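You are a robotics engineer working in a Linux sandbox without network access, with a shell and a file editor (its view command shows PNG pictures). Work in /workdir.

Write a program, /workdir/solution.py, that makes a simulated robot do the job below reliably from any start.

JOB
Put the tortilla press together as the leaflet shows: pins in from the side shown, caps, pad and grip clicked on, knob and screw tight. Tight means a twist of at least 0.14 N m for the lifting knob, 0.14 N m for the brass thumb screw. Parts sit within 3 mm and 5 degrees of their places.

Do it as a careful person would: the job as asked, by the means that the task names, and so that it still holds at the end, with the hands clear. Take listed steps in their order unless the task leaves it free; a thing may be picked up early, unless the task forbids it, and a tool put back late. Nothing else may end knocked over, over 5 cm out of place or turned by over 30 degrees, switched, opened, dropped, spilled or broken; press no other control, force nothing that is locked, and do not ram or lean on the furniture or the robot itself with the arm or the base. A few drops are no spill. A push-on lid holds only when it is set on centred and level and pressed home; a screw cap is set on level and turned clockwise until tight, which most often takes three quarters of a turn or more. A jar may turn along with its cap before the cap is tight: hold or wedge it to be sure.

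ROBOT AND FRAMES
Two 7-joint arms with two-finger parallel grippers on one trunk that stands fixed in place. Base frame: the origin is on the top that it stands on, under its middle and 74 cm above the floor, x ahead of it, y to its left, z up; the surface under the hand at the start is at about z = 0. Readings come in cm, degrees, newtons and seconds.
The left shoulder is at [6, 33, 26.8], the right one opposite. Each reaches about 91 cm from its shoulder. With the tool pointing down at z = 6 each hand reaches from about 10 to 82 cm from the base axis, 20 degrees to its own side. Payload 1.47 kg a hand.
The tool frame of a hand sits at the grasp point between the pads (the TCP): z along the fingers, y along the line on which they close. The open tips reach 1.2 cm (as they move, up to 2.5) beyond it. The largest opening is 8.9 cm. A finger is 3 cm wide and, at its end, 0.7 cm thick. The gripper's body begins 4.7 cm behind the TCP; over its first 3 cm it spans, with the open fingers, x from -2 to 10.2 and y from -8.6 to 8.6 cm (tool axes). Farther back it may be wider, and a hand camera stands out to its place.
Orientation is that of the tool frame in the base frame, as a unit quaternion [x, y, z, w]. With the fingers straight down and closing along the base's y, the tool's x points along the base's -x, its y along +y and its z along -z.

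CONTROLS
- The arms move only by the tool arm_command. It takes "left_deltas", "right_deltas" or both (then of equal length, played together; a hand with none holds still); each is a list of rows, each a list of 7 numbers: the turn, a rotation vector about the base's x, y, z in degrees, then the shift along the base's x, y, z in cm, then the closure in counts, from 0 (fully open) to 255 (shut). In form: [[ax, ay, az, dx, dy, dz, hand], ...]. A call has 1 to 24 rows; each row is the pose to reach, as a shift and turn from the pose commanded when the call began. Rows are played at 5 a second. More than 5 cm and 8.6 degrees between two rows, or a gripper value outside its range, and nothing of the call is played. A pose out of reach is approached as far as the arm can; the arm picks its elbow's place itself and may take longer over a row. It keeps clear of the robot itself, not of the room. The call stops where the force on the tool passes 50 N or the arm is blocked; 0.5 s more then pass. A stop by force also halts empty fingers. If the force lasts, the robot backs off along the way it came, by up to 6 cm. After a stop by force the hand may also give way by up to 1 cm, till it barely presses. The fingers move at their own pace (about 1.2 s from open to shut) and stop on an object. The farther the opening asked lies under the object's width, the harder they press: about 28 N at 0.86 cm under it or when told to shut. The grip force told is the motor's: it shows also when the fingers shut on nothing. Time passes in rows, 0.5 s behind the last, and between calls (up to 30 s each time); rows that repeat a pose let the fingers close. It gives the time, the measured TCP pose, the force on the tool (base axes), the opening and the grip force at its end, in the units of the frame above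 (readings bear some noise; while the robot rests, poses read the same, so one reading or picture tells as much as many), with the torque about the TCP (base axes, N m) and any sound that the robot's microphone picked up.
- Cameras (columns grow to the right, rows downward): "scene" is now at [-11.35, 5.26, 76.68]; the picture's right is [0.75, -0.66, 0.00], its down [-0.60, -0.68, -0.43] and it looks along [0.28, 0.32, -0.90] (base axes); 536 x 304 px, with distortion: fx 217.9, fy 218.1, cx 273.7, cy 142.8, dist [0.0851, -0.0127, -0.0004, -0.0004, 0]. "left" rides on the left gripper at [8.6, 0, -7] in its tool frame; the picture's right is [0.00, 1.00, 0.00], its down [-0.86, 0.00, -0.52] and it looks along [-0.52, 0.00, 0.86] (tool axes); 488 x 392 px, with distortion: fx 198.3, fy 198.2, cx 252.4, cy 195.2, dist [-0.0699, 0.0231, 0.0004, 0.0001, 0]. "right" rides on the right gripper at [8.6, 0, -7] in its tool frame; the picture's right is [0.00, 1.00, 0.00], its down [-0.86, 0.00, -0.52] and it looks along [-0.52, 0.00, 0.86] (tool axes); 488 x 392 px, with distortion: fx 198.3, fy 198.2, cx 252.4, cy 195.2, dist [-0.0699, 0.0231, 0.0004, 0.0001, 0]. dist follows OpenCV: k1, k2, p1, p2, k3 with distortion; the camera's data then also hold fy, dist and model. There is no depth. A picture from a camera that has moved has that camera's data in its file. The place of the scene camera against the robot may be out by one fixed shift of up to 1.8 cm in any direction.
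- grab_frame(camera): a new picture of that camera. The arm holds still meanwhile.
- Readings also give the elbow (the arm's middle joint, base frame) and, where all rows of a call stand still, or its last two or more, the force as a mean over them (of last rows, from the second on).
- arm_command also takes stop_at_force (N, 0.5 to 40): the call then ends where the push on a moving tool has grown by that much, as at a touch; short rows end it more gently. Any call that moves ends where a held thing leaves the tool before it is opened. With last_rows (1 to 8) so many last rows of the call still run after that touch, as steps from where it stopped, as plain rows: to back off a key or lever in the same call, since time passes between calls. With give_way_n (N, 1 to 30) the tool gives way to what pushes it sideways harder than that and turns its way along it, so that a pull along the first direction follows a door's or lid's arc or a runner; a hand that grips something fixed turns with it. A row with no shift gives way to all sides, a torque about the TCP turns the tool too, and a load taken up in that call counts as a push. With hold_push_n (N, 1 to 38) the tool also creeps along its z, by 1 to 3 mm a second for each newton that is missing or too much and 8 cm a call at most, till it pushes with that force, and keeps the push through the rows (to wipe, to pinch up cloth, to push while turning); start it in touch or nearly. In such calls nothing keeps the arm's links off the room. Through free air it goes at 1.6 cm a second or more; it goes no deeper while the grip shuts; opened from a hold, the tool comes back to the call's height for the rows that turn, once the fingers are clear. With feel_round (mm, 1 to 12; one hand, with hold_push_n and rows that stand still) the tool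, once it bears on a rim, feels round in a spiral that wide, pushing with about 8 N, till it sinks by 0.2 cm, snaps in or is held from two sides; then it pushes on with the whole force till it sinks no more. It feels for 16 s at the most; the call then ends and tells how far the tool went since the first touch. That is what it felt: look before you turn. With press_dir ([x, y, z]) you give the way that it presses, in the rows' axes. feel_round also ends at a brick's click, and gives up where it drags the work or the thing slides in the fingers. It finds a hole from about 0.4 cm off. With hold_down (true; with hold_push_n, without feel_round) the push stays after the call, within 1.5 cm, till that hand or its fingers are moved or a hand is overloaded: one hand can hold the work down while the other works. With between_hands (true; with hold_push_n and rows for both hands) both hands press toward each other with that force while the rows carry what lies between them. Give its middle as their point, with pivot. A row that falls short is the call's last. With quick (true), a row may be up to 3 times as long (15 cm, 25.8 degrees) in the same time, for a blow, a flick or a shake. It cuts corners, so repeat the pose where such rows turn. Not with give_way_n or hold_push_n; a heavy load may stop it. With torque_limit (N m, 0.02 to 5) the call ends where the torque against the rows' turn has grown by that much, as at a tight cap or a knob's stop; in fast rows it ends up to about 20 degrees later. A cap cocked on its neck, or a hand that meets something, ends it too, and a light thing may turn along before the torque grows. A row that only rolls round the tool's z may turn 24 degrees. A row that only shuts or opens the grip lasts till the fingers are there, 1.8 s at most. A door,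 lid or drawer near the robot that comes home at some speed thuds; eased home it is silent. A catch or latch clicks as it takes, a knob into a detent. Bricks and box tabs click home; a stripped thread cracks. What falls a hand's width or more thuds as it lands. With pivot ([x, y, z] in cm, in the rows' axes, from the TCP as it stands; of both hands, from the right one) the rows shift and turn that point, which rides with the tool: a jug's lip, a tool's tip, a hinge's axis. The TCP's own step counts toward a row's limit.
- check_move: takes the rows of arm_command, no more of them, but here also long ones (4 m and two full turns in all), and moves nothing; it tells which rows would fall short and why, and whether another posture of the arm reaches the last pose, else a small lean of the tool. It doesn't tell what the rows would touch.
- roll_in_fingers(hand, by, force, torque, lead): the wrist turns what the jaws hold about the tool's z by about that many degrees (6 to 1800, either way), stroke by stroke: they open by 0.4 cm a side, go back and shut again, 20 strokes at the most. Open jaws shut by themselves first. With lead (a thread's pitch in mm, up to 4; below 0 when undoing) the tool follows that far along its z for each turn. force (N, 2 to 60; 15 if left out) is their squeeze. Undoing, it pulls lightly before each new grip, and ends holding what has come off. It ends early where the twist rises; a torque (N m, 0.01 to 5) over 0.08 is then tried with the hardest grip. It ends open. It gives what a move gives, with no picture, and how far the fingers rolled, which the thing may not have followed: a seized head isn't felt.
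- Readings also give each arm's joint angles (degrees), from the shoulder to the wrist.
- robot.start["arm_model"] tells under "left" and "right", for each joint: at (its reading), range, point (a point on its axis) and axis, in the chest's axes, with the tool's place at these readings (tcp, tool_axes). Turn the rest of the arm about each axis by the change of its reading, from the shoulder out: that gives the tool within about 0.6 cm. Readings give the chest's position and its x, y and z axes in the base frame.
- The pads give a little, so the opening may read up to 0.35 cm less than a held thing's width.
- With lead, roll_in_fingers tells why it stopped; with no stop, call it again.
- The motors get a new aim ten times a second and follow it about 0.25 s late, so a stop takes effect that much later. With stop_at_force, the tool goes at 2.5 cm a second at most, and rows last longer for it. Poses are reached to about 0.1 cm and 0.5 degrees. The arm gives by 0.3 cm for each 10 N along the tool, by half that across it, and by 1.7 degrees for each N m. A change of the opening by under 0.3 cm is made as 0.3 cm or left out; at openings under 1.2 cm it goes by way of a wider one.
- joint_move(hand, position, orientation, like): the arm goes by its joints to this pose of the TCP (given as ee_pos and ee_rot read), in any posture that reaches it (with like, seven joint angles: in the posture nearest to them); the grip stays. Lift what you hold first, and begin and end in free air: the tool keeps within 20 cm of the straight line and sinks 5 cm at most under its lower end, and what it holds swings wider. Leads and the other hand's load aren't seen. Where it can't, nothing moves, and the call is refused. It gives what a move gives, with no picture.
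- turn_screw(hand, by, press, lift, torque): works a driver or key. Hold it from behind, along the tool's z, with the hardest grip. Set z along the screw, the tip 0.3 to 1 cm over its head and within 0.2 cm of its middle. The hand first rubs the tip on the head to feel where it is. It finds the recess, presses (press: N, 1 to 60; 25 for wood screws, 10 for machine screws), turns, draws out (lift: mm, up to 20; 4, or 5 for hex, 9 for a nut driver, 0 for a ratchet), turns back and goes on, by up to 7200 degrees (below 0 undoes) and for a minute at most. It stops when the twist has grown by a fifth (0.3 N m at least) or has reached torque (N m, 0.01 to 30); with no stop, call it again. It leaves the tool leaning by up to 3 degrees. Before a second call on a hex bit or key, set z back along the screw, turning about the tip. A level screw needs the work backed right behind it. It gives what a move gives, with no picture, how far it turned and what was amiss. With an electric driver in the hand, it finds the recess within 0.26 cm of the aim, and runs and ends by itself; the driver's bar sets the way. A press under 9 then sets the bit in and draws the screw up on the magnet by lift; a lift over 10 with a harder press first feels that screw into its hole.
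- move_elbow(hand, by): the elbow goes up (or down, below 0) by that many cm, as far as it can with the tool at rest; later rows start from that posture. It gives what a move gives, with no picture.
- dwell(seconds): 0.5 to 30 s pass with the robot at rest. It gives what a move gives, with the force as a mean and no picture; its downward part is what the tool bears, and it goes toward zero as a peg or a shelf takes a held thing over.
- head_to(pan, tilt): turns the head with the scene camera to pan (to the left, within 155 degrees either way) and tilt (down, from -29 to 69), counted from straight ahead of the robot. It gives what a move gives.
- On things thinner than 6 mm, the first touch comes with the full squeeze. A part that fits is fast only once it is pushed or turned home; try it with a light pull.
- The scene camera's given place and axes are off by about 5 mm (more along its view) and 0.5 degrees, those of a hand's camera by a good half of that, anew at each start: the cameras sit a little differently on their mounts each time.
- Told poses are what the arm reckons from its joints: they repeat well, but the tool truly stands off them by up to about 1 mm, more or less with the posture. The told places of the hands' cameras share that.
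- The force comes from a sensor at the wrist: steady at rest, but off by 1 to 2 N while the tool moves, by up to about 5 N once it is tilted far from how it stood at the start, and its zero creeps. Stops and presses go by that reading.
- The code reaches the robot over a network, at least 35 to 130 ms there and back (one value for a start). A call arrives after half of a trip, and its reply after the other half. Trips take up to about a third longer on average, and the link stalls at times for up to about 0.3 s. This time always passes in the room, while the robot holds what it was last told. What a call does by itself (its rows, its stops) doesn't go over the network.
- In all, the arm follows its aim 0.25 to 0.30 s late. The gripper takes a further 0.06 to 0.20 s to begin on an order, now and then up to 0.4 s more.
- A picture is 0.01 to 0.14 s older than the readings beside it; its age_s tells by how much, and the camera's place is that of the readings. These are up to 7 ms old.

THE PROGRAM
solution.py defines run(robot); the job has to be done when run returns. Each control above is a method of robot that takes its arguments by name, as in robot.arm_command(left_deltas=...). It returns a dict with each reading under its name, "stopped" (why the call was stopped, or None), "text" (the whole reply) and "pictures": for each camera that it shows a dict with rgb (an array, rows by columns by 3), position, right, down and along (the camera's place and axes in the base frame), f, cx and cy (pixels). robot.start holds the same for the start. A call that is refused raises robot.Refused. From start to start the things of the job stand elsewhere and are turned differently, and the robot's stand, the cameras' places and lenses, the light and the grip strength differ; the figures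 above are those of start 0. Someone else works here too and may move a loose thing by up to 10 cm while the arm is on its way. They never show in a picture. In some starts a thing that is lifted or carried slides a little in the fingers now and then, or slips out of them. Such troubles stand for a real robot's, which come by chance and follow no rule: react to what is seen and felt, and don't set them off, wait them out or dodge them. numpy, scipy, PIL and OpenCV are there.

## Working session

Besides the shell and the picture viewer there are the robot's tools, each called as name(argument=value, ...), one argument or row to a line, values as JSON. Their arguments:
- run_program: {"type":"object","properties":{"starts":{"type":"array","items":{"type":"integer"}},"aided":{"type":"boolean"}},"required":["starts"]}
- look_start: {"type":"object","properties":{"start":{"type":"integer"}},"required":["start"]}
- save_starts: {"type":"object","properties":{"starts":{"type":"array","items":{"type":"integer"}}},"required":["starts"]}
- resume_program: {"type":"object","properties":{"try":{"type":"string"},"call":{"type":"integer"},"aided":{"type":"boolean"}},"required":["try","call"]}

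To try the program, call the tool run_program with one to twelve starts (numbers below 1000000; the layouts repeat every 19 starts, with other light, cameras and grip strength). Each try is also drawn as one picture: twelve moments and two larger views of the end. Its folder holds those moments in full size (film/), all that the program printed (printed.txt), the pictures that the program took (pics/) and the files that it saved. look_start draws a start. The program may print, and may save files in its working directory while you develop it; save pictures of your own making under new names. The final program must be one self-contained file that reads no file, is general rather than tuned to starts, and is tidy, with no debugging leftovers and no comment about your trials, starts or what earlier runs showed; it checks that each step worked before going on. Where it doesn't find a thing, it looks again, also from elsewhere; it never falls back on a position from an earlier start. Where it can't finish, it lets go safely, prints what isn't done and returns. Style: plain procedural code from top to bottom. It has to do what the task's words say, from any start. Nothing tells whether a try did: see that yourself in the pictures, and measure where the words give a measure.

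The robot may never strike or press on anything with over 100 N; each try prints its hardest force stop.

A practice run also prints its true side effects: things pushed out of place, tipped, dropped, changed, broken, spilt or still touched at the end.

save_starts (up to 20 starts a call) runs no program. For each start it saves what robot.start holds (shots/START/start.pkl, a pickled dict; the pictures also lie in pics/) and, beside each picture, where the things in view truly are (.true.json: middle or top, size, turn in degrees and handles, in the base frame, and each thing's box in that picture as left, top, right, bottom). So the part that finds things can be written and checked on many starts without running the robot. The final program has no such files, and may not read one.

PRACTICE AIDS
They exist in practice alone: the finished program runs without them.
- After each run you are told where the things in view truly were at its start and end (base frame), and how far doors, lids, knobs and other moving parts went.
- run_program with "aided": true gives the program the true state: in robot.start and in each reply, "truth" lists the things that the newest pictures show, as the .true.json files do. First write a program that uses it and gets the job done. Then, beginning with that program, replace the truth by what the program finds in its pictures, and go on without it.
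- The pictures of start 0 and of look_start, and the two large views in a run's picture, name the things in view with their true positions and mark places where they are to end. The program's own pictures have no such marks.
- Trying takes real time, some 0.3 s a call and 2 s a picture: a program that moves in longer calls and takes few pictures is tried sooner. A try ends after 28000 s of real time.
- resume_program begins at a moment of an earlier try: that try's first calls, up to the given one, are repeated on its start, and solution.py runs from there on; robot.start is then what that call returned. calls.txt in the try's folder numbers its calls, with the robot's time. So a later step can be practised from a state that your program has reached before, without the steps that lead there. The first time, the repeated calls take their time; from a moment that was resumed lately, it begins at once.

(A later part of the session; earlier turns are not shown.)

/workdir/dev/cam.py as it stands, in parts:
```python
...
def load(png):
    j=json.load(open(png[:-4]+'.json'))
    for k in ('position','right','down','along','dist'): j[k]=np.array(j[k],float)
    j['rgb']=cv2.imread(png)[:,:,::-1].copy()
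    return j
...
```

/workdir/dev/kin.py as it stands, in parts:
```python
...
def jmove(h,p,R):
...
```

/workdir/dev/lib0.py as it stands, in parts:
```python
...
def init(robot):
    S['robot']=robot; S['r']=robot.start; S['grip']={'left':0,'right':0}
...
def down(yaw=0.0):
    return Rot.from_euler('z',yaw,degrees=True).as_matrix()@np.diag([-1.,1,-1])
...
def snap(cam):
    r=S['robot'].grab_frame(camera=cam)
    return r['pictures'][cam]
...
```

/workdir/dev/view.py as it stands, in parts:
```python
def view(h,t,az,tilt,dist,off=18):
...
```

View /workdir/v/a.png

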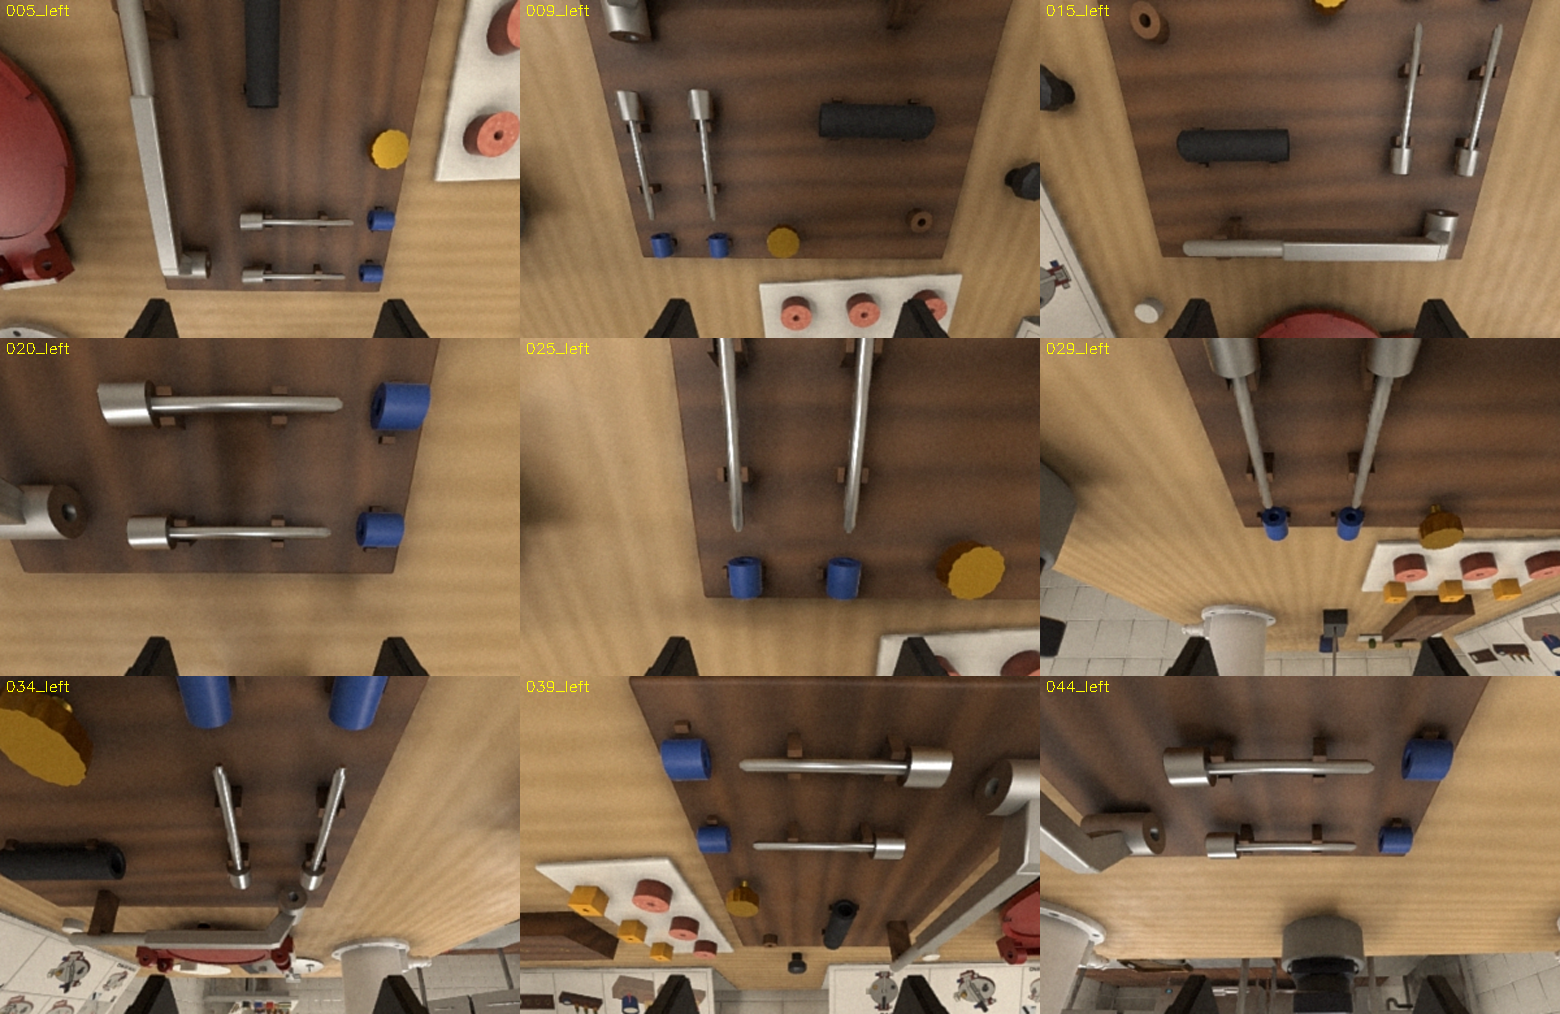

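View /workdir/v/b.png

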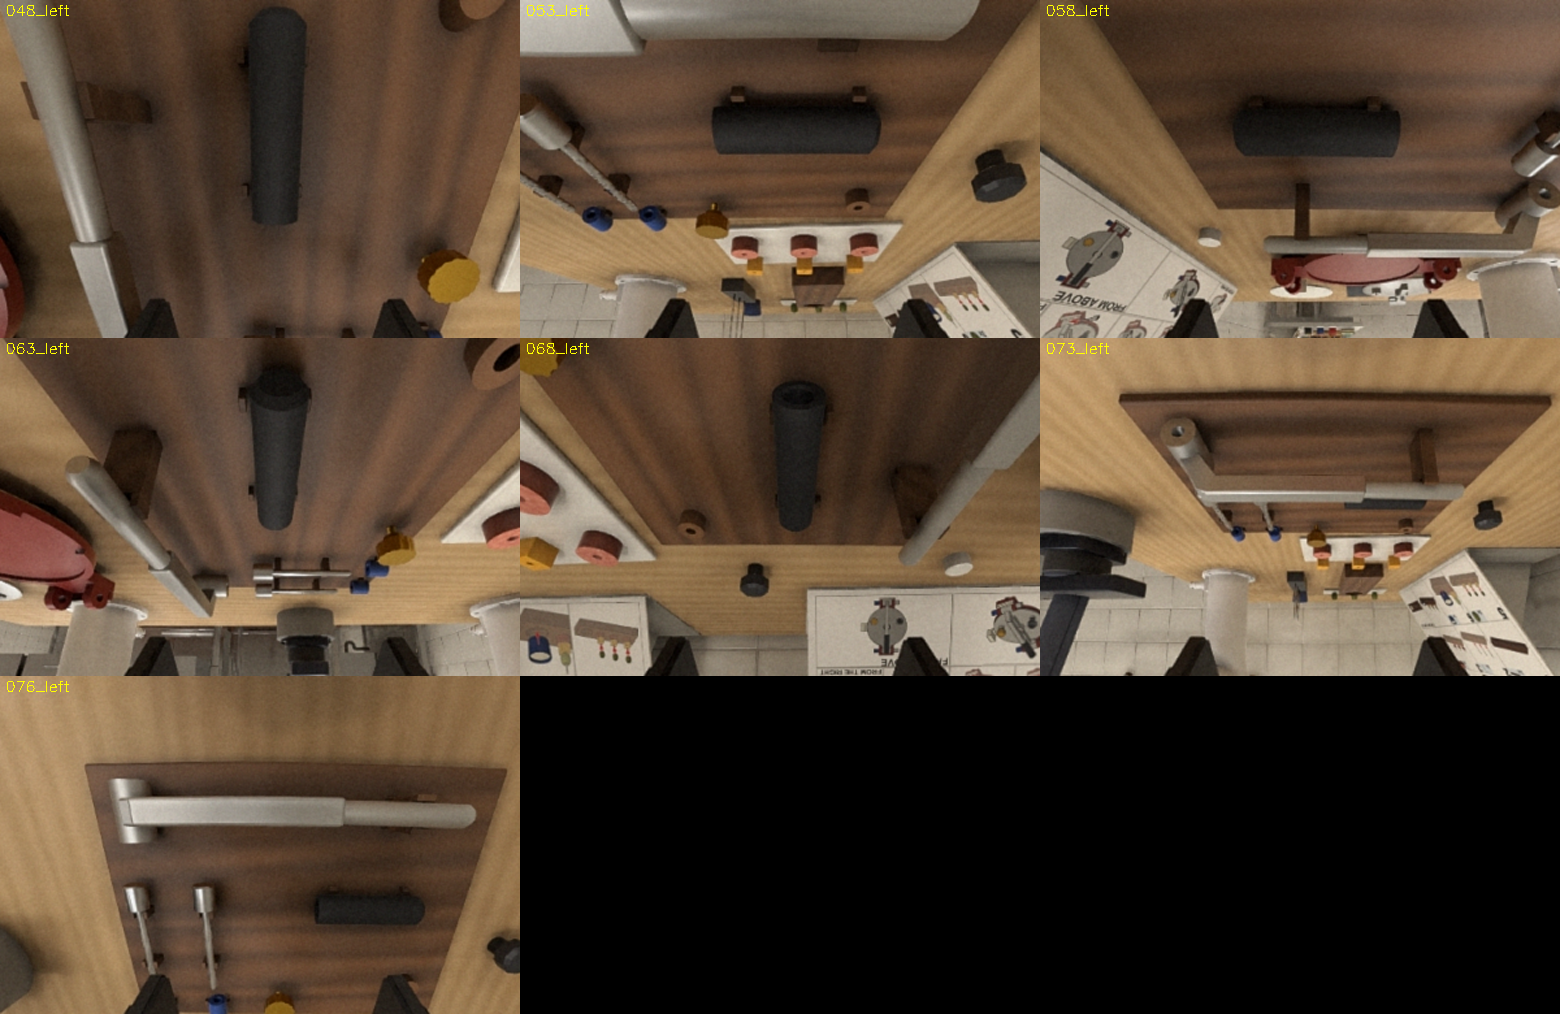

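View /workdir/v/c.png

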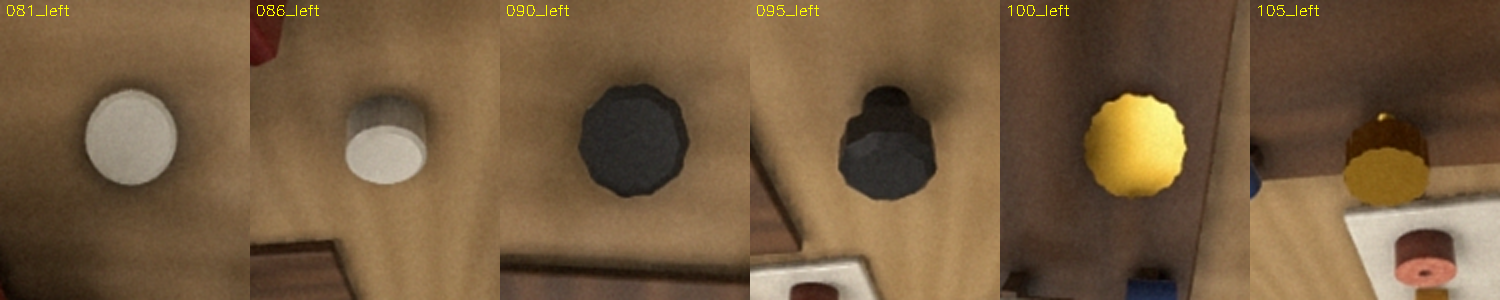

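```bash
cd /workdir; python3 - <<'EOF'
import pickle,numpy as np
from scipy.spatial.transform import Rotation as Rot
np.set_printoptions(precision=3, suppress=True, linewidth=200)
for s in range(0,19,3):
    st=pickle.load(open(f'shots/{s}/start.pkl','rb'))
    for h in ('left','right'):
        c=st['pictures'][h]; T=np.array(st['arm_model'][h]['tool_axes']).T
        print(s,h,T.T@(c['position']-st[h+'_ee_pos']),T.T@c['along'],T.T@c['right'],c['f'],c['cx'],c['dist'][:2],st['pictures']['scene']['f'])
EOF
cat dev/lib0.py dev/kin.py > solution.py; cat >> solution.py <<'EOF'
def run(robot):
    init(robot)
    r=jmove('left',[40,25,20],down(180)); print(r['text'])
    c=np.array([40,25,20.])
    def step(d,n=1,g=0):
        nonlocal c
        r=robot.arm_command(left_deltas=[[0,0,0,*d,g]]*n); c=c+d
        print(d,n,np.array(r['left_ee_pos'])-c,r['left_ee_rot'],r['left_force'],r['left_finger_gap'],r['left_gripper_force'],r['clock'])
    step([0,0,0]);step([0,0,0],5)
    for i in range(5): step([0.03,0,0])
    for i in range(5): step([-0.03,0,0])
    for i in range(3): step([0,0.05,0])
    for i in range(4): step([0,0,-0.05])
    step([3,0,0]);step([0,0,0],3);step([0,0,-4]);step([0,0,0],3);step([0,4,0],3);step([0,-4,4],3)
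    for g in (30,60,100,140,170,200,220,235,255,200,100): 
        step([0,0,0],1,g)
        if g in (100,200,255): snap('left')
    print(robot.check_move(left_deltas=[[0,0,0,50,0,0,0]]))
    print(robot.dwell(seconds=1)['text'])
EOF
```

```text
0 left [ 8.695 -0.022 -7.124] [-0.517  0.     0.856] [0.002 1.    0.001] 198.3 252.4 [-0.07   0.023] 217.9
0 right [ 8.58   0.042 -7.08 ] [-0.517  0.     0.856] [0.002 1.    0.001] 198.3 252.4 [-0.07   0.023] 217.9
3 left [ 8.597 -0.098 -7.114] [-0.518 -0.     0.856] [0. 1. 0.] 198.3 252.4 [-0.07   0.023] 262.1
3 right [ 8.639  0.026 -7.092] [-0.518 -0.     0.856] [0.001 1.    0.   ] 198.3 252.4 [-0.07   0.023] 262.1
6 left [ 8.728  0.03  -7.143] [-0.516 -0.     0.856] [-0.  1.  0.] 198.3 252.4 [-0.07   0.023] 213.3
6 right [ 8.552  0.002 -7.125] [-0.517 -0.     0.856] [0. 1. 0.] 198.3 252.4 [-0.07   0.023] 213.3
9 left [ 8.711 -0.009 -7.108] [-0.517 -0.001  0.856] [0.001 1.    0.002] 198.3 252.4 [-0.07   0.023] 215.4
9 right [ 8.579  0.026 -7.084] [-0.517 -0.001  0.856] [0.001 1.    0.002] 198.3 252.4 [-0.07   0.023] 215.4
12 left [ 8.576 -0.049 -7.093] [-0.517 -0.001  0.856] [-0.     1.     0.001] 198.3 252.4 [-0.07   0.023] 215.1
12 right [ 8.681  0.015 -7.064] [-0.517 -0.     0.856] [0. 1. 0.] 198.3 252.4 [-0.07   0.023] 215.1
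15 left [ 8.67 -0.08 -7.13] [-0.516  0.     0.856] [0.001 1.    0.   ] 198.3 252.4 [-0.07   0.023] 188.5
15 right [ 8.642  0.041 -7.077] [-0.516  0.     0.856] [0.001 1.    0.   ] 198.3 252.4 [-0.07   0.023] 188.5
18 left [ 8.517  0.06  -7.142] [-0.518  0.001  0.855] [ 0.001  1.    -0.001] 198.3 252.4 [-0.07   0.023] 228.9
18 right [ 8.681 -0.07  -7.088] [-0.518  0.001  0.855] [ 0.001  1.    -0.   ] 198.3 252.4 [-0.07   0.023] 228.9
```

run_program(
  starts=[1],
)

```text
start 1: the program crashed; ended at 25 s after 26 calls; force stops 0; side effects: none; picture: runs/007_start1/film.png
truly, at the start (base frame, cm): press base middle [30.2, 26.7, 2.4], turned -85.0 degrees; press liner middle [40.3, 49.4, 1.2], turned -92.0 degrees; top plate middle [19.4, 47.5, 1.6], turned 9.0 degrees; press lever middle [28.8, 10.9, 3.3], turned -93.0 degrees; hinge pin middle [18.1, 2.2, 2.1], turned 177.0 degrees; hinge pin middle [23.1, 1.9, 2.1], turned 177.0 degrees; pin cap middle [17.7, -4.9, 1.6], turned 177.0 degrees; pin cap middle [22.7, -5.2, 1.6], turned 177.0 degrees; lever pad middle [47.5, 19.0, 0.7], turned -90.0 degrees; lifting knob middle [48.2, -0.8, 1.5], turned 64.0 degrees; brass thumb screw middle [28.3, -4.5, 2.1], turned 139.0 degrees; lever grip middle [35.3, 3.8, 1.9], turned -93.0 degrees; press leaflet middle [62.8, 25.3, 13.3], turned -91.0 degrees; rubber pad middle [23.8, 50.5, 0.1], turned -85.0 degrees; sausage slice middle [42.0, -12.7, 1.5], turned -82.0 degrees; parts board middle [29.6, 3.3, 2.6], turned -93.0 degrees
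truly, at the end (base frame, cm): press base middle [30.2, 26.7, 2.4], turned -85.0 degrees; press liner middle [40.3, 49.4, 1.2], turned -92.0 degrees; top plate middle [19.4, 47.5, 1.6], turned 9.0 degrees; press lever middle [28.8, 10.9, 3.3], turned -93.0 degrees; hinge pin middle [18.1, 2.2, 2.1], turned 177.0 degrees; hinge pin middle [23.1, 1.9, 2.1], turned 177.0 degrees; pin cap middle [17.7, -4.9, 1.6], turned 177.0 degrees; pin cap middle [22.7, -5.2, 1.6], turned 177.0 degrees; lever pad middle [47.5, 19.0, 0.7], turned -90.0 degrees; lifting knob middle [48.2, -0.8, 1.5], turned 64.0 degrees; brass thumb screw middle [28.3, -4.5, 2.1], turned 139.0 degrees; lever grip middle [35.3, 3.8, 1.9], turned -93.0 degrees; press leaflet middle [62.8, 25.3, 13.3], turned -91.0 degrees; rubber pad middle [23.8, 50.5, 0.1], turned -85.0 degrees; parts board middle [29.6, 3.3, 2.6], turned -93.0 degrees; sausage slice middle [42.0, -12.7, 1.5], turned -82.0 degrees
 0.0] 8.9 0.0 9.5
[0.03, 0, 0] 1 [ 0.01 -0.02 -0.02] [1.0, 0.0, 0.001, -0.003] [-0.3, 0.1, 0.0] 8.9 0.0 10.3
[-0.03, 0, 0] 1 [ 0.04 -0.02 -0.02] [1.0, 0.0, 0.001, -0.003] [-0.2, 0.2, 0.0] 8.9 0.0 11.1
[-0.03, 0, 0] 1 [ 0.07 -0.02 -0.02] [1.0, 0.0, 0.001, -0.003] [-0.3, -0.1, -0.1] 8.9 0.0 11.9
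[-0.03, 0, 0] 1 [-0.06  0.02 -0.06] [1.0, 0.0, 0.001, -0.003] [-0.3, 0.0, 0.0] 8.9 0.0 12.7
[-0.03, 0, 0] 1 [-0.02  0.02 -0.05] [1.0, 0.0, 0.001, -0.003] [-0.1, 0.1, 0.1] 8.9 0.1 13.6
[-0.03, 0, 0] 1 [ 0.01  0.02 -0.05] [1.0, 0.0, 0.001, -0.003] [-0.2, 0.1, 0.1] 8.9 0.1 14.4
[0, 0.05, 0] 1 [ 0.01 -0.03 -0.05] [1.0, 0.0, 0.001, -0.003] [-0.3, -0.1, 0.0] 8.9 0.1 15.2
[0, 0.05, 0] 1 [-0.05  0.   -0.06] [1.0, 0.001, 0.001, -0.003] [-0.4, -0.1, 0.1] 8.9 0.0 16.0
[0, 0.05, 0] 1 [-0.05 -0.06 -0.06] [1.0, 0.0, 0.001, -0.003] [-0.5, -0.2, 0.0] 8.9 0.1 16.8
[0, 0, -0.05] 1 [-0.05 -0.06 -0.01] [1.0, 0.0, 0.001, -0.003] [-0.3, -0.3, 0.0] 8.9 0.0 17.6
[0, 0, -0.05] 1 [ 0.05 -0.    0.05] [1.0, 0.0, 0.001, -0.003] [-0.5, -0.2, 0.2] 8.9 0.1 18.4
[0, 0, -0.05] 1 [ 0.04 -0.01 -0.03] [1.0, 0.0, 0.001, -0.003] [-0.4, -0.3, 0.0] 8.9 0.0 19.3
[0, 0, -0.05] 1 [ 0.04 -0.01  0.03] [1.0, 0.0, 0.001, -0.003] [-0.2, -0.2, -0.1] 8.9 0.0 20.1
[3, 0, 0] 1 [-0.01 -0.03 -0.02] [1.0, 0.001, 0.0, -0.003] [-0.2, -0.1, 0.2] 8.9 0.1 20.9
[0, 0, 0] 3 [-0.01 -0.03 -0.03] [1.0, 0.0, 0.001, -0.003] [-0.1, -0.3, 0.1] 8.9 0.0 22.1
[0, 0, -4] 1 [ 0.03 -0.02  0.05] [1.0, 0.0, -0.001, 0.0] [-0.2, 0.0, 0.1] 8.9 0.1 22.9
[0, 0, 0] 3 [-0.01 -0.01  0.02] [1.0, 0.0, -0.001, 0.0] [-0.2, 0.1, 0.1] 8.9 0.1 24.1
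[0, 4, 0] 3 [-0.02  0.02  0.04] [1.0, 0.001, -0.001, 0.0] [-0.2, -0.1, 0.1] 8.9 0.0 25.3
Traceback (most recent call last):
  File "solution.py", line 93, in run
    step([3,0,0]);step([0,0,0],3);step([0,0,-4]);step([0,0,0],3);step([0,4,0],3);step([0,-4,4],3)
                                                                                 ~~~~^^^^^^^^^^^^
  File "solution.py", line 86, in step
    r=robot.arm_command(left_deltas=[[0,0,0,*d,g]]*n); c=c+d
Refused: row 1 steps farther than a row can; nothing moved
```

```bash
cd /workdir; mkdir -p src; cat > src/a_head.py <<'EOF'
"""Assembles the tortilla press in the order of its leaflet. Lengths are in cm, angles in degrees."""
import cv2
import numpy as np
from scipy.spatial.transform import Rotation

X, Y, Z = np.eye(3)


# ---------------------------------------------------------------- geometry

def unit(v):
    v = np.asarray(v, float)
    return v / (np.linalg.norm(v, axis=-1, keepdims=True) + 1e-12)


def turn(axis, degrees):
    return Rotation.from_rotvec(unit(axis) * np.radians(degrees)).as_matrix()


def frame(position=(0, 0, 0), axes=np.eye(3)):
    T = np.eye(4)
    T[:3, :3], T[:3, 3] = axes, position
    return T


def flat(x, y, yaw, z=0.0):
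    return frame((x, y, z), turn(Z, yaw))


def at(T, points):
    return np.asarray(points, float) @ T[:3, :3].T + T[:3, 3]


def inverse(T):
    return frame(-T[:3, :3].T @ T[:3, 3], T[:3, :3].T)


def nudge(step):
    """The frame of a small shift (cm) and turn (radians)."""
    return frame(step[:3], Rotation.from_rotvec(step[3:]).as_matrix())


def heading(v):
    return float(np.degrees(np.arctan2(v[1], v[0])))


def wrap(degrees):
    return (degrees + 180.0) % 360.0 - 180.0


def angle(a, b):
    return float(np.degrees(np.arccos(np.clip(unit(a) @ unit(b), -1, 1))))


def rotation_between(A, B):
    return np.degrees(Rotation.from_matrix(B[:3, :3] @ A[:3, :3].T).as_rotvec())


def axes_about(z, x=None):
    """Axes with the given z, and x as near to the given one as it can be."""
    z = unit(z)
    x = np.eye(3)[np.argmin(abs(z))] if x is None else np.asarray(x, float)
    x = unit(x - z * (x @ z))
    return np.column_stack([x, np.cross(z, x), z])


EOF
cat > src/b_shapes.py <<'EOF'
# ---------------------------------------------------------------- shapes
# A part is a list of convex pieces. Each has sharp edges (points with their directions), planes that
# bound it, for hiding what lies behind, and, if it is round, the data for its outline.

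SPACING = 0.2


def line(a, b):
    a, b = np.array(a, float), np.array(b, float)
    n = max(2, int(np.linalg.norm(b - a) / SPACING + 0.37))
    return {"points": a + np.outer((np.arange(n) + 0.5) / n, b - a), "along": np.tile(unit(b - a), (n, 1))}


def ring(centre, normal, radius, first=0.0, last=360.0):
    u, v, _ = axes_about(normal).T
    n = int(np.clip(np.radians(last - first) * radius / SPACING + 0.37, 14, 150))
    t = np.radians(first + (last - first) * (np.arange(n) + 0.5) / n)[:, None]
    return {"points": np.array(centre, float) + radius * (np.cos(t) * u + np.sin(t) * v),
            "along": np.cos(t) * v - np.sin(t) * u}


def joined(edges, **more):
    return {"points": np.vstack([np.zeros((0, 3))] + [e["points"] for e in edges]),
            "along": np.vstack([np.zeros((0, 3))] + [e["along"] for e in edges]), **more}


def prism(section, x0, x1, edges=True):
    """A convex anticlockwise section in y and z, drawn out along x."""
    lines, planes = [], [[1, 0, 0, x1], [-1, 0, 0, -x0]]
    for a, b in zip(section, section[1:] + section[:1]):
        normal = unit([0, b[1] - a[1], a[0] - b[0]])
        planes.append([*normal, normal[1:] @ a])
        lines += [line((x0, *a), (x1, *a)), line((x0, *a), (x0, *b)), line((x1, *a), (x1, *b))]
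    return joined(lines if edges else [], planes=np.array(planes, float))


def block(x0, x1, y0, y1, z0, z1, edges=True):
    return prism([(y0, z0), (y1, z0), (y1, z1), (y0, z1)], min(x0, x1), max(x0, x1), edges)


def rod(a, b, ra, rb=None, ends=(True, True)):
    a, b, rb = np.array(a, float), np.array(b, float), ra if rb is None else rb
    u, v, w = axes_about(b - a).T
    sides = 32 if ra > 3 else 12
    t = np.linspace(0, 2 * np.pi, sides, endpoint=False)[:, None]
    out = np.cos(t) * u + np.sin(t) * v
    normals = unit(out + w * (ra - rb) / np.linalg.norm(b - a))
    planes = np.c_[normals, np.sum(normals * (a + out * ra * np.cos(np.pi / sides)), axis=1)]
    planes = np.vstack([planes, [*w, w @ b], [*-w, -w @ a]])
    rims = [ring(c, w, r) for c, r, wanted in zip((a, b), (ra, rb), ends) if wanted]
    return joined(rims, planes=planes, round=(a, b, ra, rb))


def upright(x, y, z0, z1, r0, r1=None, ends=(True, True)):
    return rod((x, y, z0), (x, y, z1), r0, r1, ends)


def edges_from(part, eye):
    """The sharp edges of a part, and the outlines of its round pieces as seen from the eye."""
    edges = list(part)
    for piece in part:
        if "round" in piece:
            a, b, ra, rb = piece["round"]
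            u, v, w = axes_about(b - a, eye - a).T
            lean = (ra - rb) / np.linalg.norm(b - a)
            c = np.clip((ra - lean * (eye - a) @ w) / max((eye - a) @ u, 1e-6), -1, 1)
            for side in (-1, 1):
                out = c * u + side * np.sqrt(1 - c * c) * v
                edges.append(line(a + ra * out, b + rb * out))
    edges = joined(edges)
    return edges["points"], edges["along"]


def hidden_by(part, eye, points):
    hidden = np.zeros(len(points), bool)
    for piece in part:
        if "planes" in piece:
            normals, limits = piece["planes"][:, :3], piece["planes"][:, 3] - 0.025
            rate = (eye - points) @ normals.T
            cut = (limits - points @ normals.T) / np.where(abs(rate) < 1e-9, 1e-9, rate)
            enter = np.where(rate <= -1e-9, cut, 0).max(axis=1)
            leave = np.where(rate > -1e-9, cut, 1).min(axis=1)
            hidden |= np.maximum(enter, 0) < leave
    return hidden


EOF
cat > src/d_fit.py <<'EOF'
# ---------------------------------------------------------------- cameras

MOUNT = {"left": np.eye(4), "right": np.eye(4), "scene": np.eye(4)}


def make_view(picture, camera, tool=None, gap=0.0):
    told = np.column_stack([picture["right"], picture["down"], picture["along"]])
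    return {"camera": camera, "told": frame(picture["position"], Rotation.from_matrix(told).as_matrix()),
            "rgb": picture["rgb"], "soft": cv2.GaussianBlur(picture["rgb"].astype(np.float32), (0, 0), 0.7),
            "focal": np.array([picture["f"], picture.get("fy", picture["f"])]),
            "centre": np.array([picture["cx"], picture["cy"]]),
            "dist": np.array(picture.get("dist", np.zeros(5)), float), "tool": tool, "gap": gap}


def eye_of(view):
    return view["told"] @ MOUNT[view["camera"]]


def pixels(view, local):
    """Where points that are given in the camera's axes show in its picture."""
    k1, k2, p1, p2, k3 = view["dist"]
    depth = np.maximum(local[..., 2], 0.05)
    x, y = np.clip(local[..., 0] / depth, -2, 2), np.clip(local[..., 1] / depth, -2, 2)
    r = x * x + y * y
    radial = 1 + r * (k1 + r * (k2 + r * k3))
    bent = np.stack([x * radial + 2 * p1 * x * y + p2 * (r + 2 * x * x),
                     y * radial + 2 * p2 * x * y + p1 * (r + 2 * y * y)], axis=-1)
    return view["centre"] + view["focal"] * bent


def project(view, points):
    return pixels(view, at(inverse(eye_of(view)), points))


def sample(image, uv):
    uv = np.asarray(uv, np.float32)
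    rows = uv.reshape(-1, uv.shape[-2], 2)
    values = cv2.remap(image, rows, None, cv2.INTER_LINEAR, borderMode=cv2.BORDER_REPLICATE)
    return values.reshape(uv.shape[:-1] + image.shape[2:])


def in_picture(view, uv, margin=3):
    height, width = view["rgb"].shape[:2]
    return (uv[..., 0] > margin) & (uv[..., 0] < width - 1 - margin) & (uv[..., 1] > margin) & (uv[..., 1] < height - 1 - margin)


def edge_offsets(view, uv, normals, reach):
    """Offset along each normal to the likeliest colour edge within reach (pixels), and that edge's strength."""
    steps = np.arange(-reach - 1.5, reach + 1.51, 0.5)
    across = uv[:, None] + steps[:, None] * normals[:, None]
    along = (normals[:, ::-1] * [1, -1])[:, None]
    profile = sum(sample(view["soft"], across + k * along) for k in (-1.0, 0.0, 1.0)) / 3
    level = (profile[:, 2:] + profile[:, :-2]).mean(axis=2) / 2
    slope = np.linalg.norm(profile[:, 2:] - profile[:, :-2], axis=2) / np.sqrt(level + 25) * 10
    before, middle, after = slope[:, :-2], slope[:, 1:-1], slope[:, 2:]
    where = steps[2:-2] + 0.25 * (after - before) / np.maximum(2 * middle - before - after, 1e-6)
    worth = np.minimum(middle, 30) * np.exp(-1.5 * (where / (reach + 0.5)) ** 2) * ((middle >= before) & (middle > after))
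    rows, best = np.arange(len(uv)), worth.argmax(axis=1)
    found = worth[rows, best] > 0
    return np.where(found, where[rows, best], 0.0), np.where(found, middle[rows, best], 0.0)


EOF
cat > dev/dimfit.py <<'EOF'
import json,glob,sys
for f in ('a_head','b_shapes','d_fit'): exec(open(f'/workdir/src/{f}.py').read())
np.set_printoptions(precision=3, suppress=True, linewidth=200)
def load(png):
    j=json.load(open(png[:-4]+'.json')); j['rgb']=cv2.imread(png)[:,:,::-1].copy()
    v=make_view(j,png[:-4].split('_')[-1]); v['name']=png; return v
def free(uv): return (uv[:,1]<225)|((abs(uv[:,0]-252)<65)&(uv[:,1]<335))
def overlay(v,things,sc=4,pad=12,size=None):
    im=cv2.resize(v['rgb'][:,:,::-1],None,fx=sc,fy=sc,interpolation=cv2.INTER_CUBIC); U=[]
    im=(255*(im/255.)**0.75).astype(np.uint8)
    for part,T in things:
        eye=at(inverse(T),eye_of(v)[:3,3]); P,A=edges_from(part,eye); k=~hidden_by(part,eye,P)
        uv=project(v,at(T,P[k])); uv=uv[in_picture(v,uv)]; U.append(uv)
        for u in uv: cv2.circle(im,tuple(int(round(x*16)) for x in (u+.5)*sc-.5),12,(0,255,0),-1,cv2.LINE_AA,4)
    return im,np.vstack(U)
def crop(v,things,c,half,sc=4):
    im,_=overlay(v,things,sc); u=project(v,np.array(c,float))
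    return cv2.getRectSubPix(im,(int(2*half[0]*sc),int(2*half[1]*sc)),tuple(map(float,u*sc)))
def grid(ims,cols,out):
    while len(ims)%cols: ims.append(ims[0]*0)
    cv2.imwrite(out,np.vstack([np.hstack(ims[i:i+cols]) for i in range(0,len(ims),cols)]))
def dimfit(build,par,sig,views,reaches=(5,4,3,2,1.5,1.5,1.2,1.2),mount=True,per_view=0.03,mask=free):
    """build(par)->list of (part,T). sig: prior sigma by name."""
    names=list(sig); x0=np.array([par[n] for n in names]); par=dict(par); nv=len(views); N=len(names)
    cam=views[0]['camera']; pv=np.zeros((nv,3)); m=np.zeros(6); M0=MOUNT[cam].copy()
    for reach in reaches:
        base=build(par); alt=[build({**par,n:par[n]+1e-4}) for n in names]
        H=np.zeros((N+6+3*nv,)*2); g=np.zeros(len(H)); rs=[]
        for vi,v in enumerate(views):
            E=frame(pv[vi])@v['told']@M0@nudge(m); Ei=inverse(E)
            for ti,(part,T) in enumerate(base):
                eye=at(inverse(T),E[:3,3]); P,A=edges_from(part,eye); W=at(T,P); L=at(Ei,W); uv=pixels(v,L)
                k=~hidden_by(part,eye,P)&in_picture(v,uv)&mask(uv)&(L[:,2]>2)
                for tj,(p2,T2) in enumerate(base):
                    if tj!=ti: k&=~hidden_by(p2,at(inverse(T2),E[:3,3]),at(inverse(T2),W))
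                if k.sum()<3: continue
                t=unit(pixels(v,at(Ei@T,P+0.01*A))-uv)[k]; n=t[:,::-1]*[1,-1]; uv=uv[k]
                off,st=edge_offsets(v,uv,n,reach); J=np.zeros((k.sum(),len(H)))
                for i,a in enumerate(alt):
                    p2,T2=a[ti]; P2,_=edges_from(p2,eye)
                    if len(P2)==len(P): J[:,i]=np.sum((pixels(v,at(Ei@T2,P2[k]))-uv)*n,1)/1e-4
                for i in range(6): J[:,N+i]=np.sum((pixels(v,at(inverse(nudge(np.eye(6)[i]*1e-4)),L[k]))-uv)*n,1)/1e-4
                for i in range(3): J[:,N+6+3*vi+i]=np.sum((pixels(v,at(Ei,W[k]-np.eye(3)[i]*1e-4))-uv)*n,1)/1e-4
                w=np.clip((st-3)/12,0,1)/(1+(off/(0.3*reach))**2)*0.5
                H+=J.T@(J*w[:,None]); g+=J.T@(w*off); rs.append(abs(off[st>10]))
        s=np.r_[[sig[n] for n in names],np.array([.3,.3,.3,.006,.006,.006])*(1 if mount else 1e-4),[per_view]*(3*nv)]
        cur=np.r_[np.array([par[n] for n in names])-x0,m,pv.ravel()]
        Hs=H+np.diag(1/s**2); d=np.linalg.solve(Hs,g-cur/s**2)
        for i,n in enumerate(names): par[n]+=d[i]
        m+=d[N:N+6]; pv+=d[N+6:].reshape(-1,3)
    sd=np.sqrt(np.diag(np.linalg.inv(Hs)))
    MOUNT[cam]=M0@nudge(m)
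    for v,p in zip(views,pv): v['told']=frame(p)@v['told']
    print('median res',np.median(np.concatenate(rs)),'mount',m[:3],np.degrees(m[3:]),'sd',sd[N:N+3],np.degrees(sd[N+3:N+6])); print('per view',abs(pv).max(0))
    print(' '.join(f'{n}={par[n]:.3f}({e:.3f})' for n,e in zip(names,sd)))
    return par
EOF
cat > dev/f1.py <<'EOF'
exec(open('/workdir/dev/dimfit.py').read())
V=[load(f) for f in sorted(glob.glob('runs/005_start1/pics/*left.png'))[1:]]
def base(p):
    g=type('o',(),p)
    part=[upright(0,0,g.z0,g.floor,7.8,ends=(True,False)),ring((0,0,g.rim),Z,7.8,g.ga,360-g.ga),ring((0,0,g.rim),Z,g.ri,g.ga,360-g.ga)]
    for e in (-1,1):
        ys=sorted([e*6.5,e*11.4]); part.append(block(-g.w,g.w,*ys,g.z0,g.arm))
        ys=sorted([e*g.wall,e*11.4]); part.append(block(-g.w,g.w,*ys,g.arm-.1,g.wh if e>0 else g.wf))
        for s in (-1,1):
            part.append(rod((s*g.wi,e*g.hy,g.hz),(s*g.w,e*g.hy,g.hz),g.lr,ends=(False,False)))
            part.append(block(s*g.wi,s*g.w,e*g.hy-g.lr,e*g.hy+g.lr,g.arm-.1,g.hz,edges=False))
            for x in (s*g.wi,s*g.w):
                part.append(ring((x,e*g.hy,g.hz),X,g.lr,0,180))
                part.append(line((x,e*(g.hy-g.lr),g.arm),(x,e*(g.hy-g.lr),g.hz)))
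            part.append(ring((s*g.w,e*g.hy,g.hz),X,g.cs)); part.append(ring((s*g.wi,e*g.hy,g.hz),X,g.ci))
    return [(part,flat(g.x,g.y,g.yaw))]
par=dict(x=30.2,y=26.7,yaw=-85,z0=.5,floor=1.9,rim=2.2,ga=14,ri=7.1,w=2.9,wi=1.85,arm=1.8,wall=10.85,wh=3.2,wf=3.2,hy=9.6,hz=3.6,lr=1.2,cs=.5,ci=.35)
if __name__=='__main__':
    par=dimfit(base,par,dict(x=.05,y=.05,yaw=.5,z0=.3,rim=.3,ri=.2,w=.1,wi=.1,arm=.3,wall=.1,wh=.3,wf=.3,hy=.1,hz=.1,lr=.1,cs=.1,ci=.1),V[:8])
    th=base(par); T=th[0][1]
    grid([crop(V[i],th,at(T,c),(65,50)) for i,c in ((0,(0,-9,3)),(1,(0,-9,3)),(2,(0,-9,3)),(3,(0,-9,3)),(4,(0,9,3)),(5,(0,9,3)),(6,(0,9,3)),(7,(0,9,3)),(5,(6,0,2)))],3,'v/a.png')
EOF
python3 dev/f1.py
```

```text
median res 0.5475713133811952 mount [-0.025  0.161 -0.019] [-0.099 -0.16  -0.229] sd [0.026 0.035 0.025] [0.079 0.079 0.057]
per view [0.074 0.038 0.05 ]
x=30.191(0.013) y=26.654(0.014) yaw=-84.603(0.081) z0=0.705(0.047) rim=2.395(0.032) ri=7.140(0.012) w=2.893(0.008) wi=1.873(0.008) arm=2.356(0.040) wall=10.894(0.014) wh=3.398(0.037) wf=3.357(0.038) hy=9.648(0.012) hz=3.806(0.033) lr=1.176(0.011) cs=0.429(0.023) ci=0.325(0.028)
```

View /workdir/v/a.png

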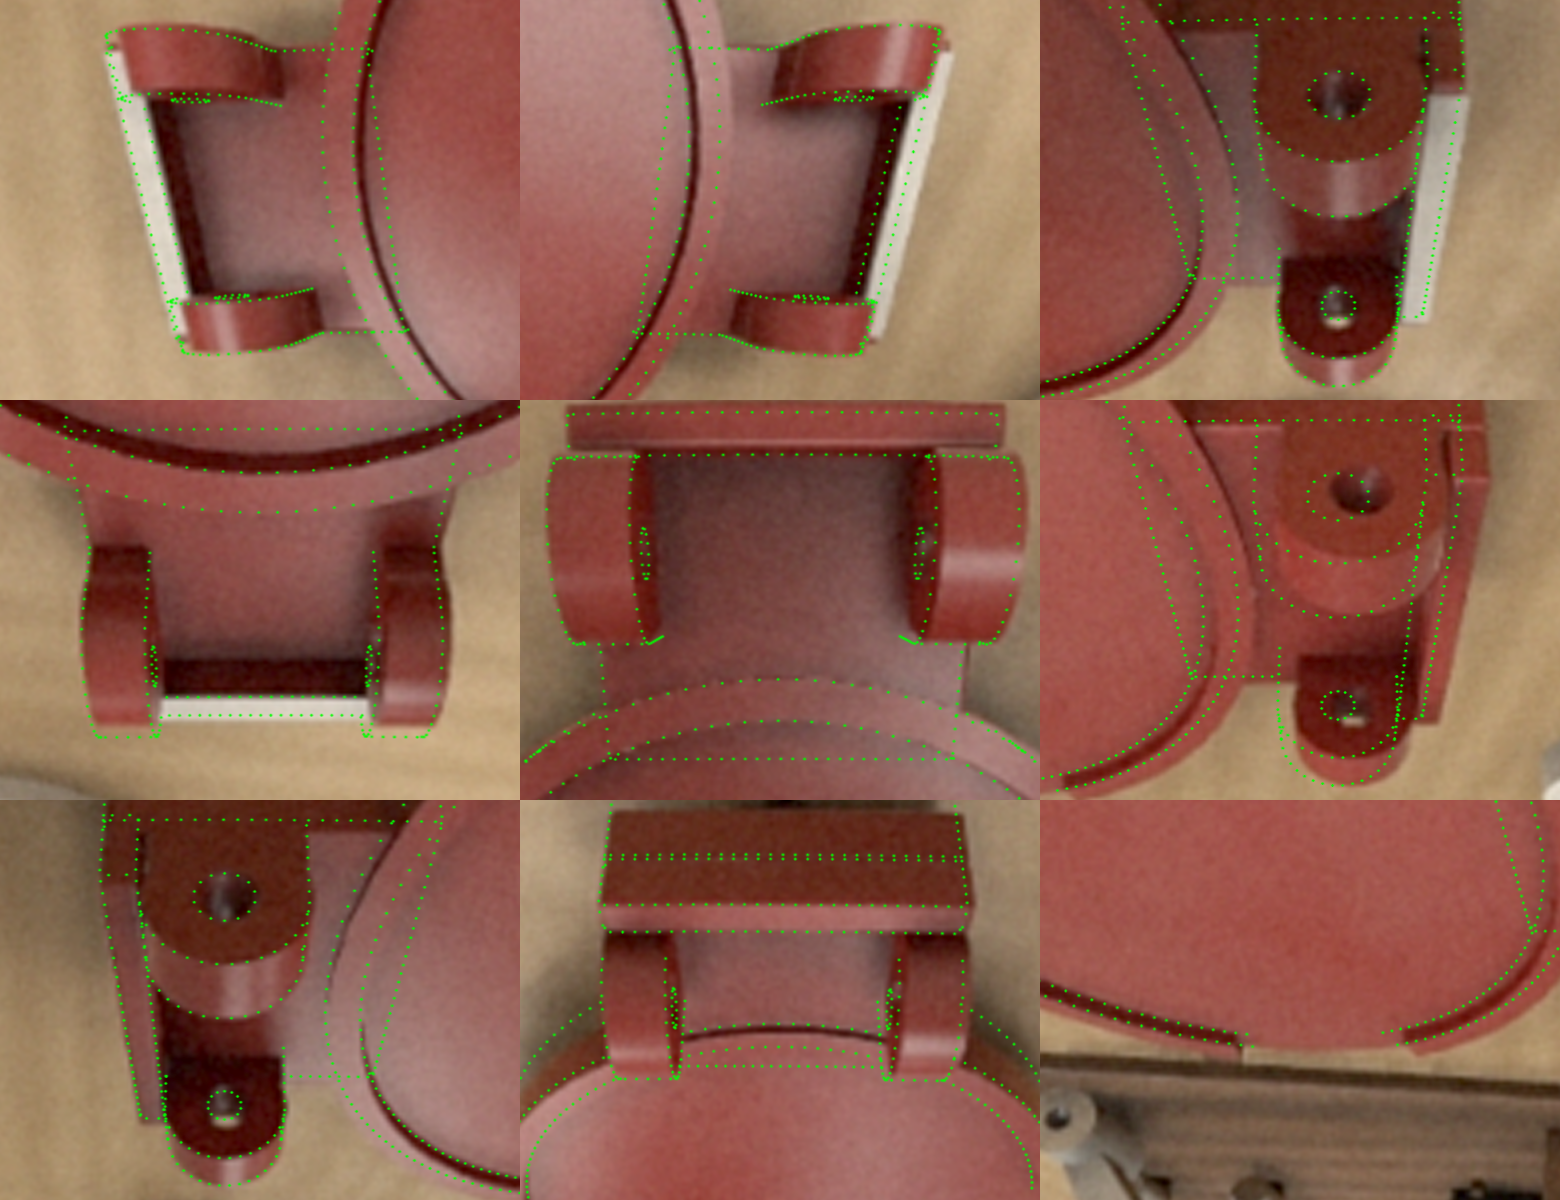

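```bash
cd /workdir; cat > dev/f1.py <<'EOF'
exec(open('/workdir/dev/dimfit.py').read())
V=[load(f) for f in sorted(glob.glob('runs/005_start1/pics/*left.png'))[1:]]
def base(p):
    g=type('o',(),p)
    part=[upright(0,0,g.z0,g.floor,7.8,ends=(True,False)),ring((0,0,g.rim),Z,7.8,g.ga,360-g.ga),ring((0,0,g.rim),Z,g.ri,g.ga,360-g.ga)]
    for e in (-1,1):
        ys=sorted([e*7.0,e*11.4]); part.append(block(-g.w,g.w,*ys,g.z0,g.arm,edges=False))
        top=g.wh if e>0 else g.wf; w=g.w if e>0 else g.ws
        ys=sorted([e*g.wall,e*11.4]); part.append(block(-g.w,g.w,*ys,g.arm-.1,g.wh,edges=False))
        part+=[line((-w,e*11.4,top),(w,e*11.4,top)),line((-w,e*g.wall,top),(w,e*g.wall,top)),line((-g.w,e*11.4,g.z0),(g.w,e*11.4,g.z0))]
        for s in (-1,1):
            part+=[line((s*w,e*11.4,top),(s*w,e*g.wall,top)),line((s*g.w,e*11.4,g.z0),(s*g.w,e*11.4,g.wh)),line((s*g.w,e*7.3,g.z0),(s*g.w,e*11.4,g.z0)),line((s*g.w,e*7.3,g.arm),(s*g.w,e*8.4,g.arm)),line((s*g.w,e*8.4,g.arm),(s*g.wi,e*8.4,g.arm))]
            part.append(rod((s*g.wi,e*g.hy,g.hz),(s*g.w,e*g.hy,g.hz),g.lr,ends=(False,False)))
            part.append(block(s*g.wi,s*g.w,e*g.hy-g.lr,e*g.hy+g.lr,g.arm-.1,g.hz,edges=False))
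            for x in (s*g.wi,s*g.w):
                part.append(ring((x,e*g.hy,g.hz),X,g.lr,0,180))
                part.append(line((x,e*(g.hy-g.lr),g.arm),(x,e*(g.hy-g.lr),g.hz)))
            part.append(ring((s*g.w,e*g.hy,g.hz),X,g.cs)); part.append(ring((s*g.wi,e*g.hy,g.hz),X,g.ci))
    return [(part,flat(g.x,g.y,g.yaw))]
par=dict(x=30.2,y=26.7,yaw=-85,z0=.6,floor=1.8,rim=2.2,ga=14,ri=7.1,w=2.9,ws=2.8,wi=1.85,arm=1.8,wall=10.85,wh=3.5,wf=3.6,hy=9.6,hz=3.6,lr=1.2,cs=.45,ci=.45)
t0=[v['told'].copy() for v in V]
par=dimfit(base,par,dict(x=.05,y=.05,yaw=.5),V[:8],reaches=(12,10,8,6,4,3,2),per_view=.2)
par=dimfit(base,par,dict(x=.05,y=.05,yaw=.5,z0=.3,rim=.3,ri=.2,w=.1,ws=.1,wi=.1,arm=.3,wall=.1,wh=.3,wf=.3,hy=.1,hz=.02,lr=.1,cs=.1,ci=.1),V[:8],reaches=(3,3,2,2,1.5,1.5,1.2,1.2),per_view=.1)
for v,t in zip(V[:8],t0): print(v['told'][:3,3]-t[:3,3],json.load(open(v['name'][:-4]+'.json'))['age_s'])
th=base(par); T=th[0][1]
grid([crop(V[i],th,at(T,c),(65,50)) for i,c in ((0,(0,-9,3)),(1,(0,-9,3)),(2,(0,-9,3)),(3,(0,-9,3)),(4,(0,9,3)),(5,(0,9,3)),(6,(0,9,3)),(7,(0,9,3)),(5,(6,0,2)))],3,'v/a.png')
EOF
python3 dev/f1.py
```

```text
median res 0.566401943564415 mount [-0.141 -0.01   0.187] [-0.105 -0.091 -0.174] sd [0.075 0.072 0.071] [0.06  0.112 0.073]
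per view [0.202 0.106 0.2  ]
x=30.226(0.042) y=26.705(0.042) yaw=-84.646(0.115)
median res 0.32254141308367235 mount [-0.033 -0.077  0.012] [-0.164  0.074 -0.033] sd [0.046 0.044 0.041] [0.075 0.109 0.071]
per view [0.085 0.034 0.085]
x=30.238(0.031) y=26.710(0.031) yaw=-84.573(0.112) z0=0.519(0.042) rim=2.233(0.027) ri=7.073(0.010) w=2.892(0.007) ws=2.756(0.047) wi=1.889(0.007) arm=1.738(0.042) wall=10.858(0.011) wh=3.349(0.033) wf=3.477(0.035) hy=9.618(0.010) hz=3.604(0.019) lr=1.168(0.009) cs=0.426(0.022) ci=0.459(0.022)
[-0.029 -0.093  0.037] 0.043
[-0.199  0.095 -0.245] 0.022
[ 0.034 -0.129  0.057] 0.025
[ 0.14   0.015 -0.158] 0.025
[-0.181 -0.015 -0.057] 0.043
[-0.19   0.06  -0.042] 0.028
[-0.014 -0.063  0.014] 0.024
[-0.024  0.024 -0.02 ] 0.02
```

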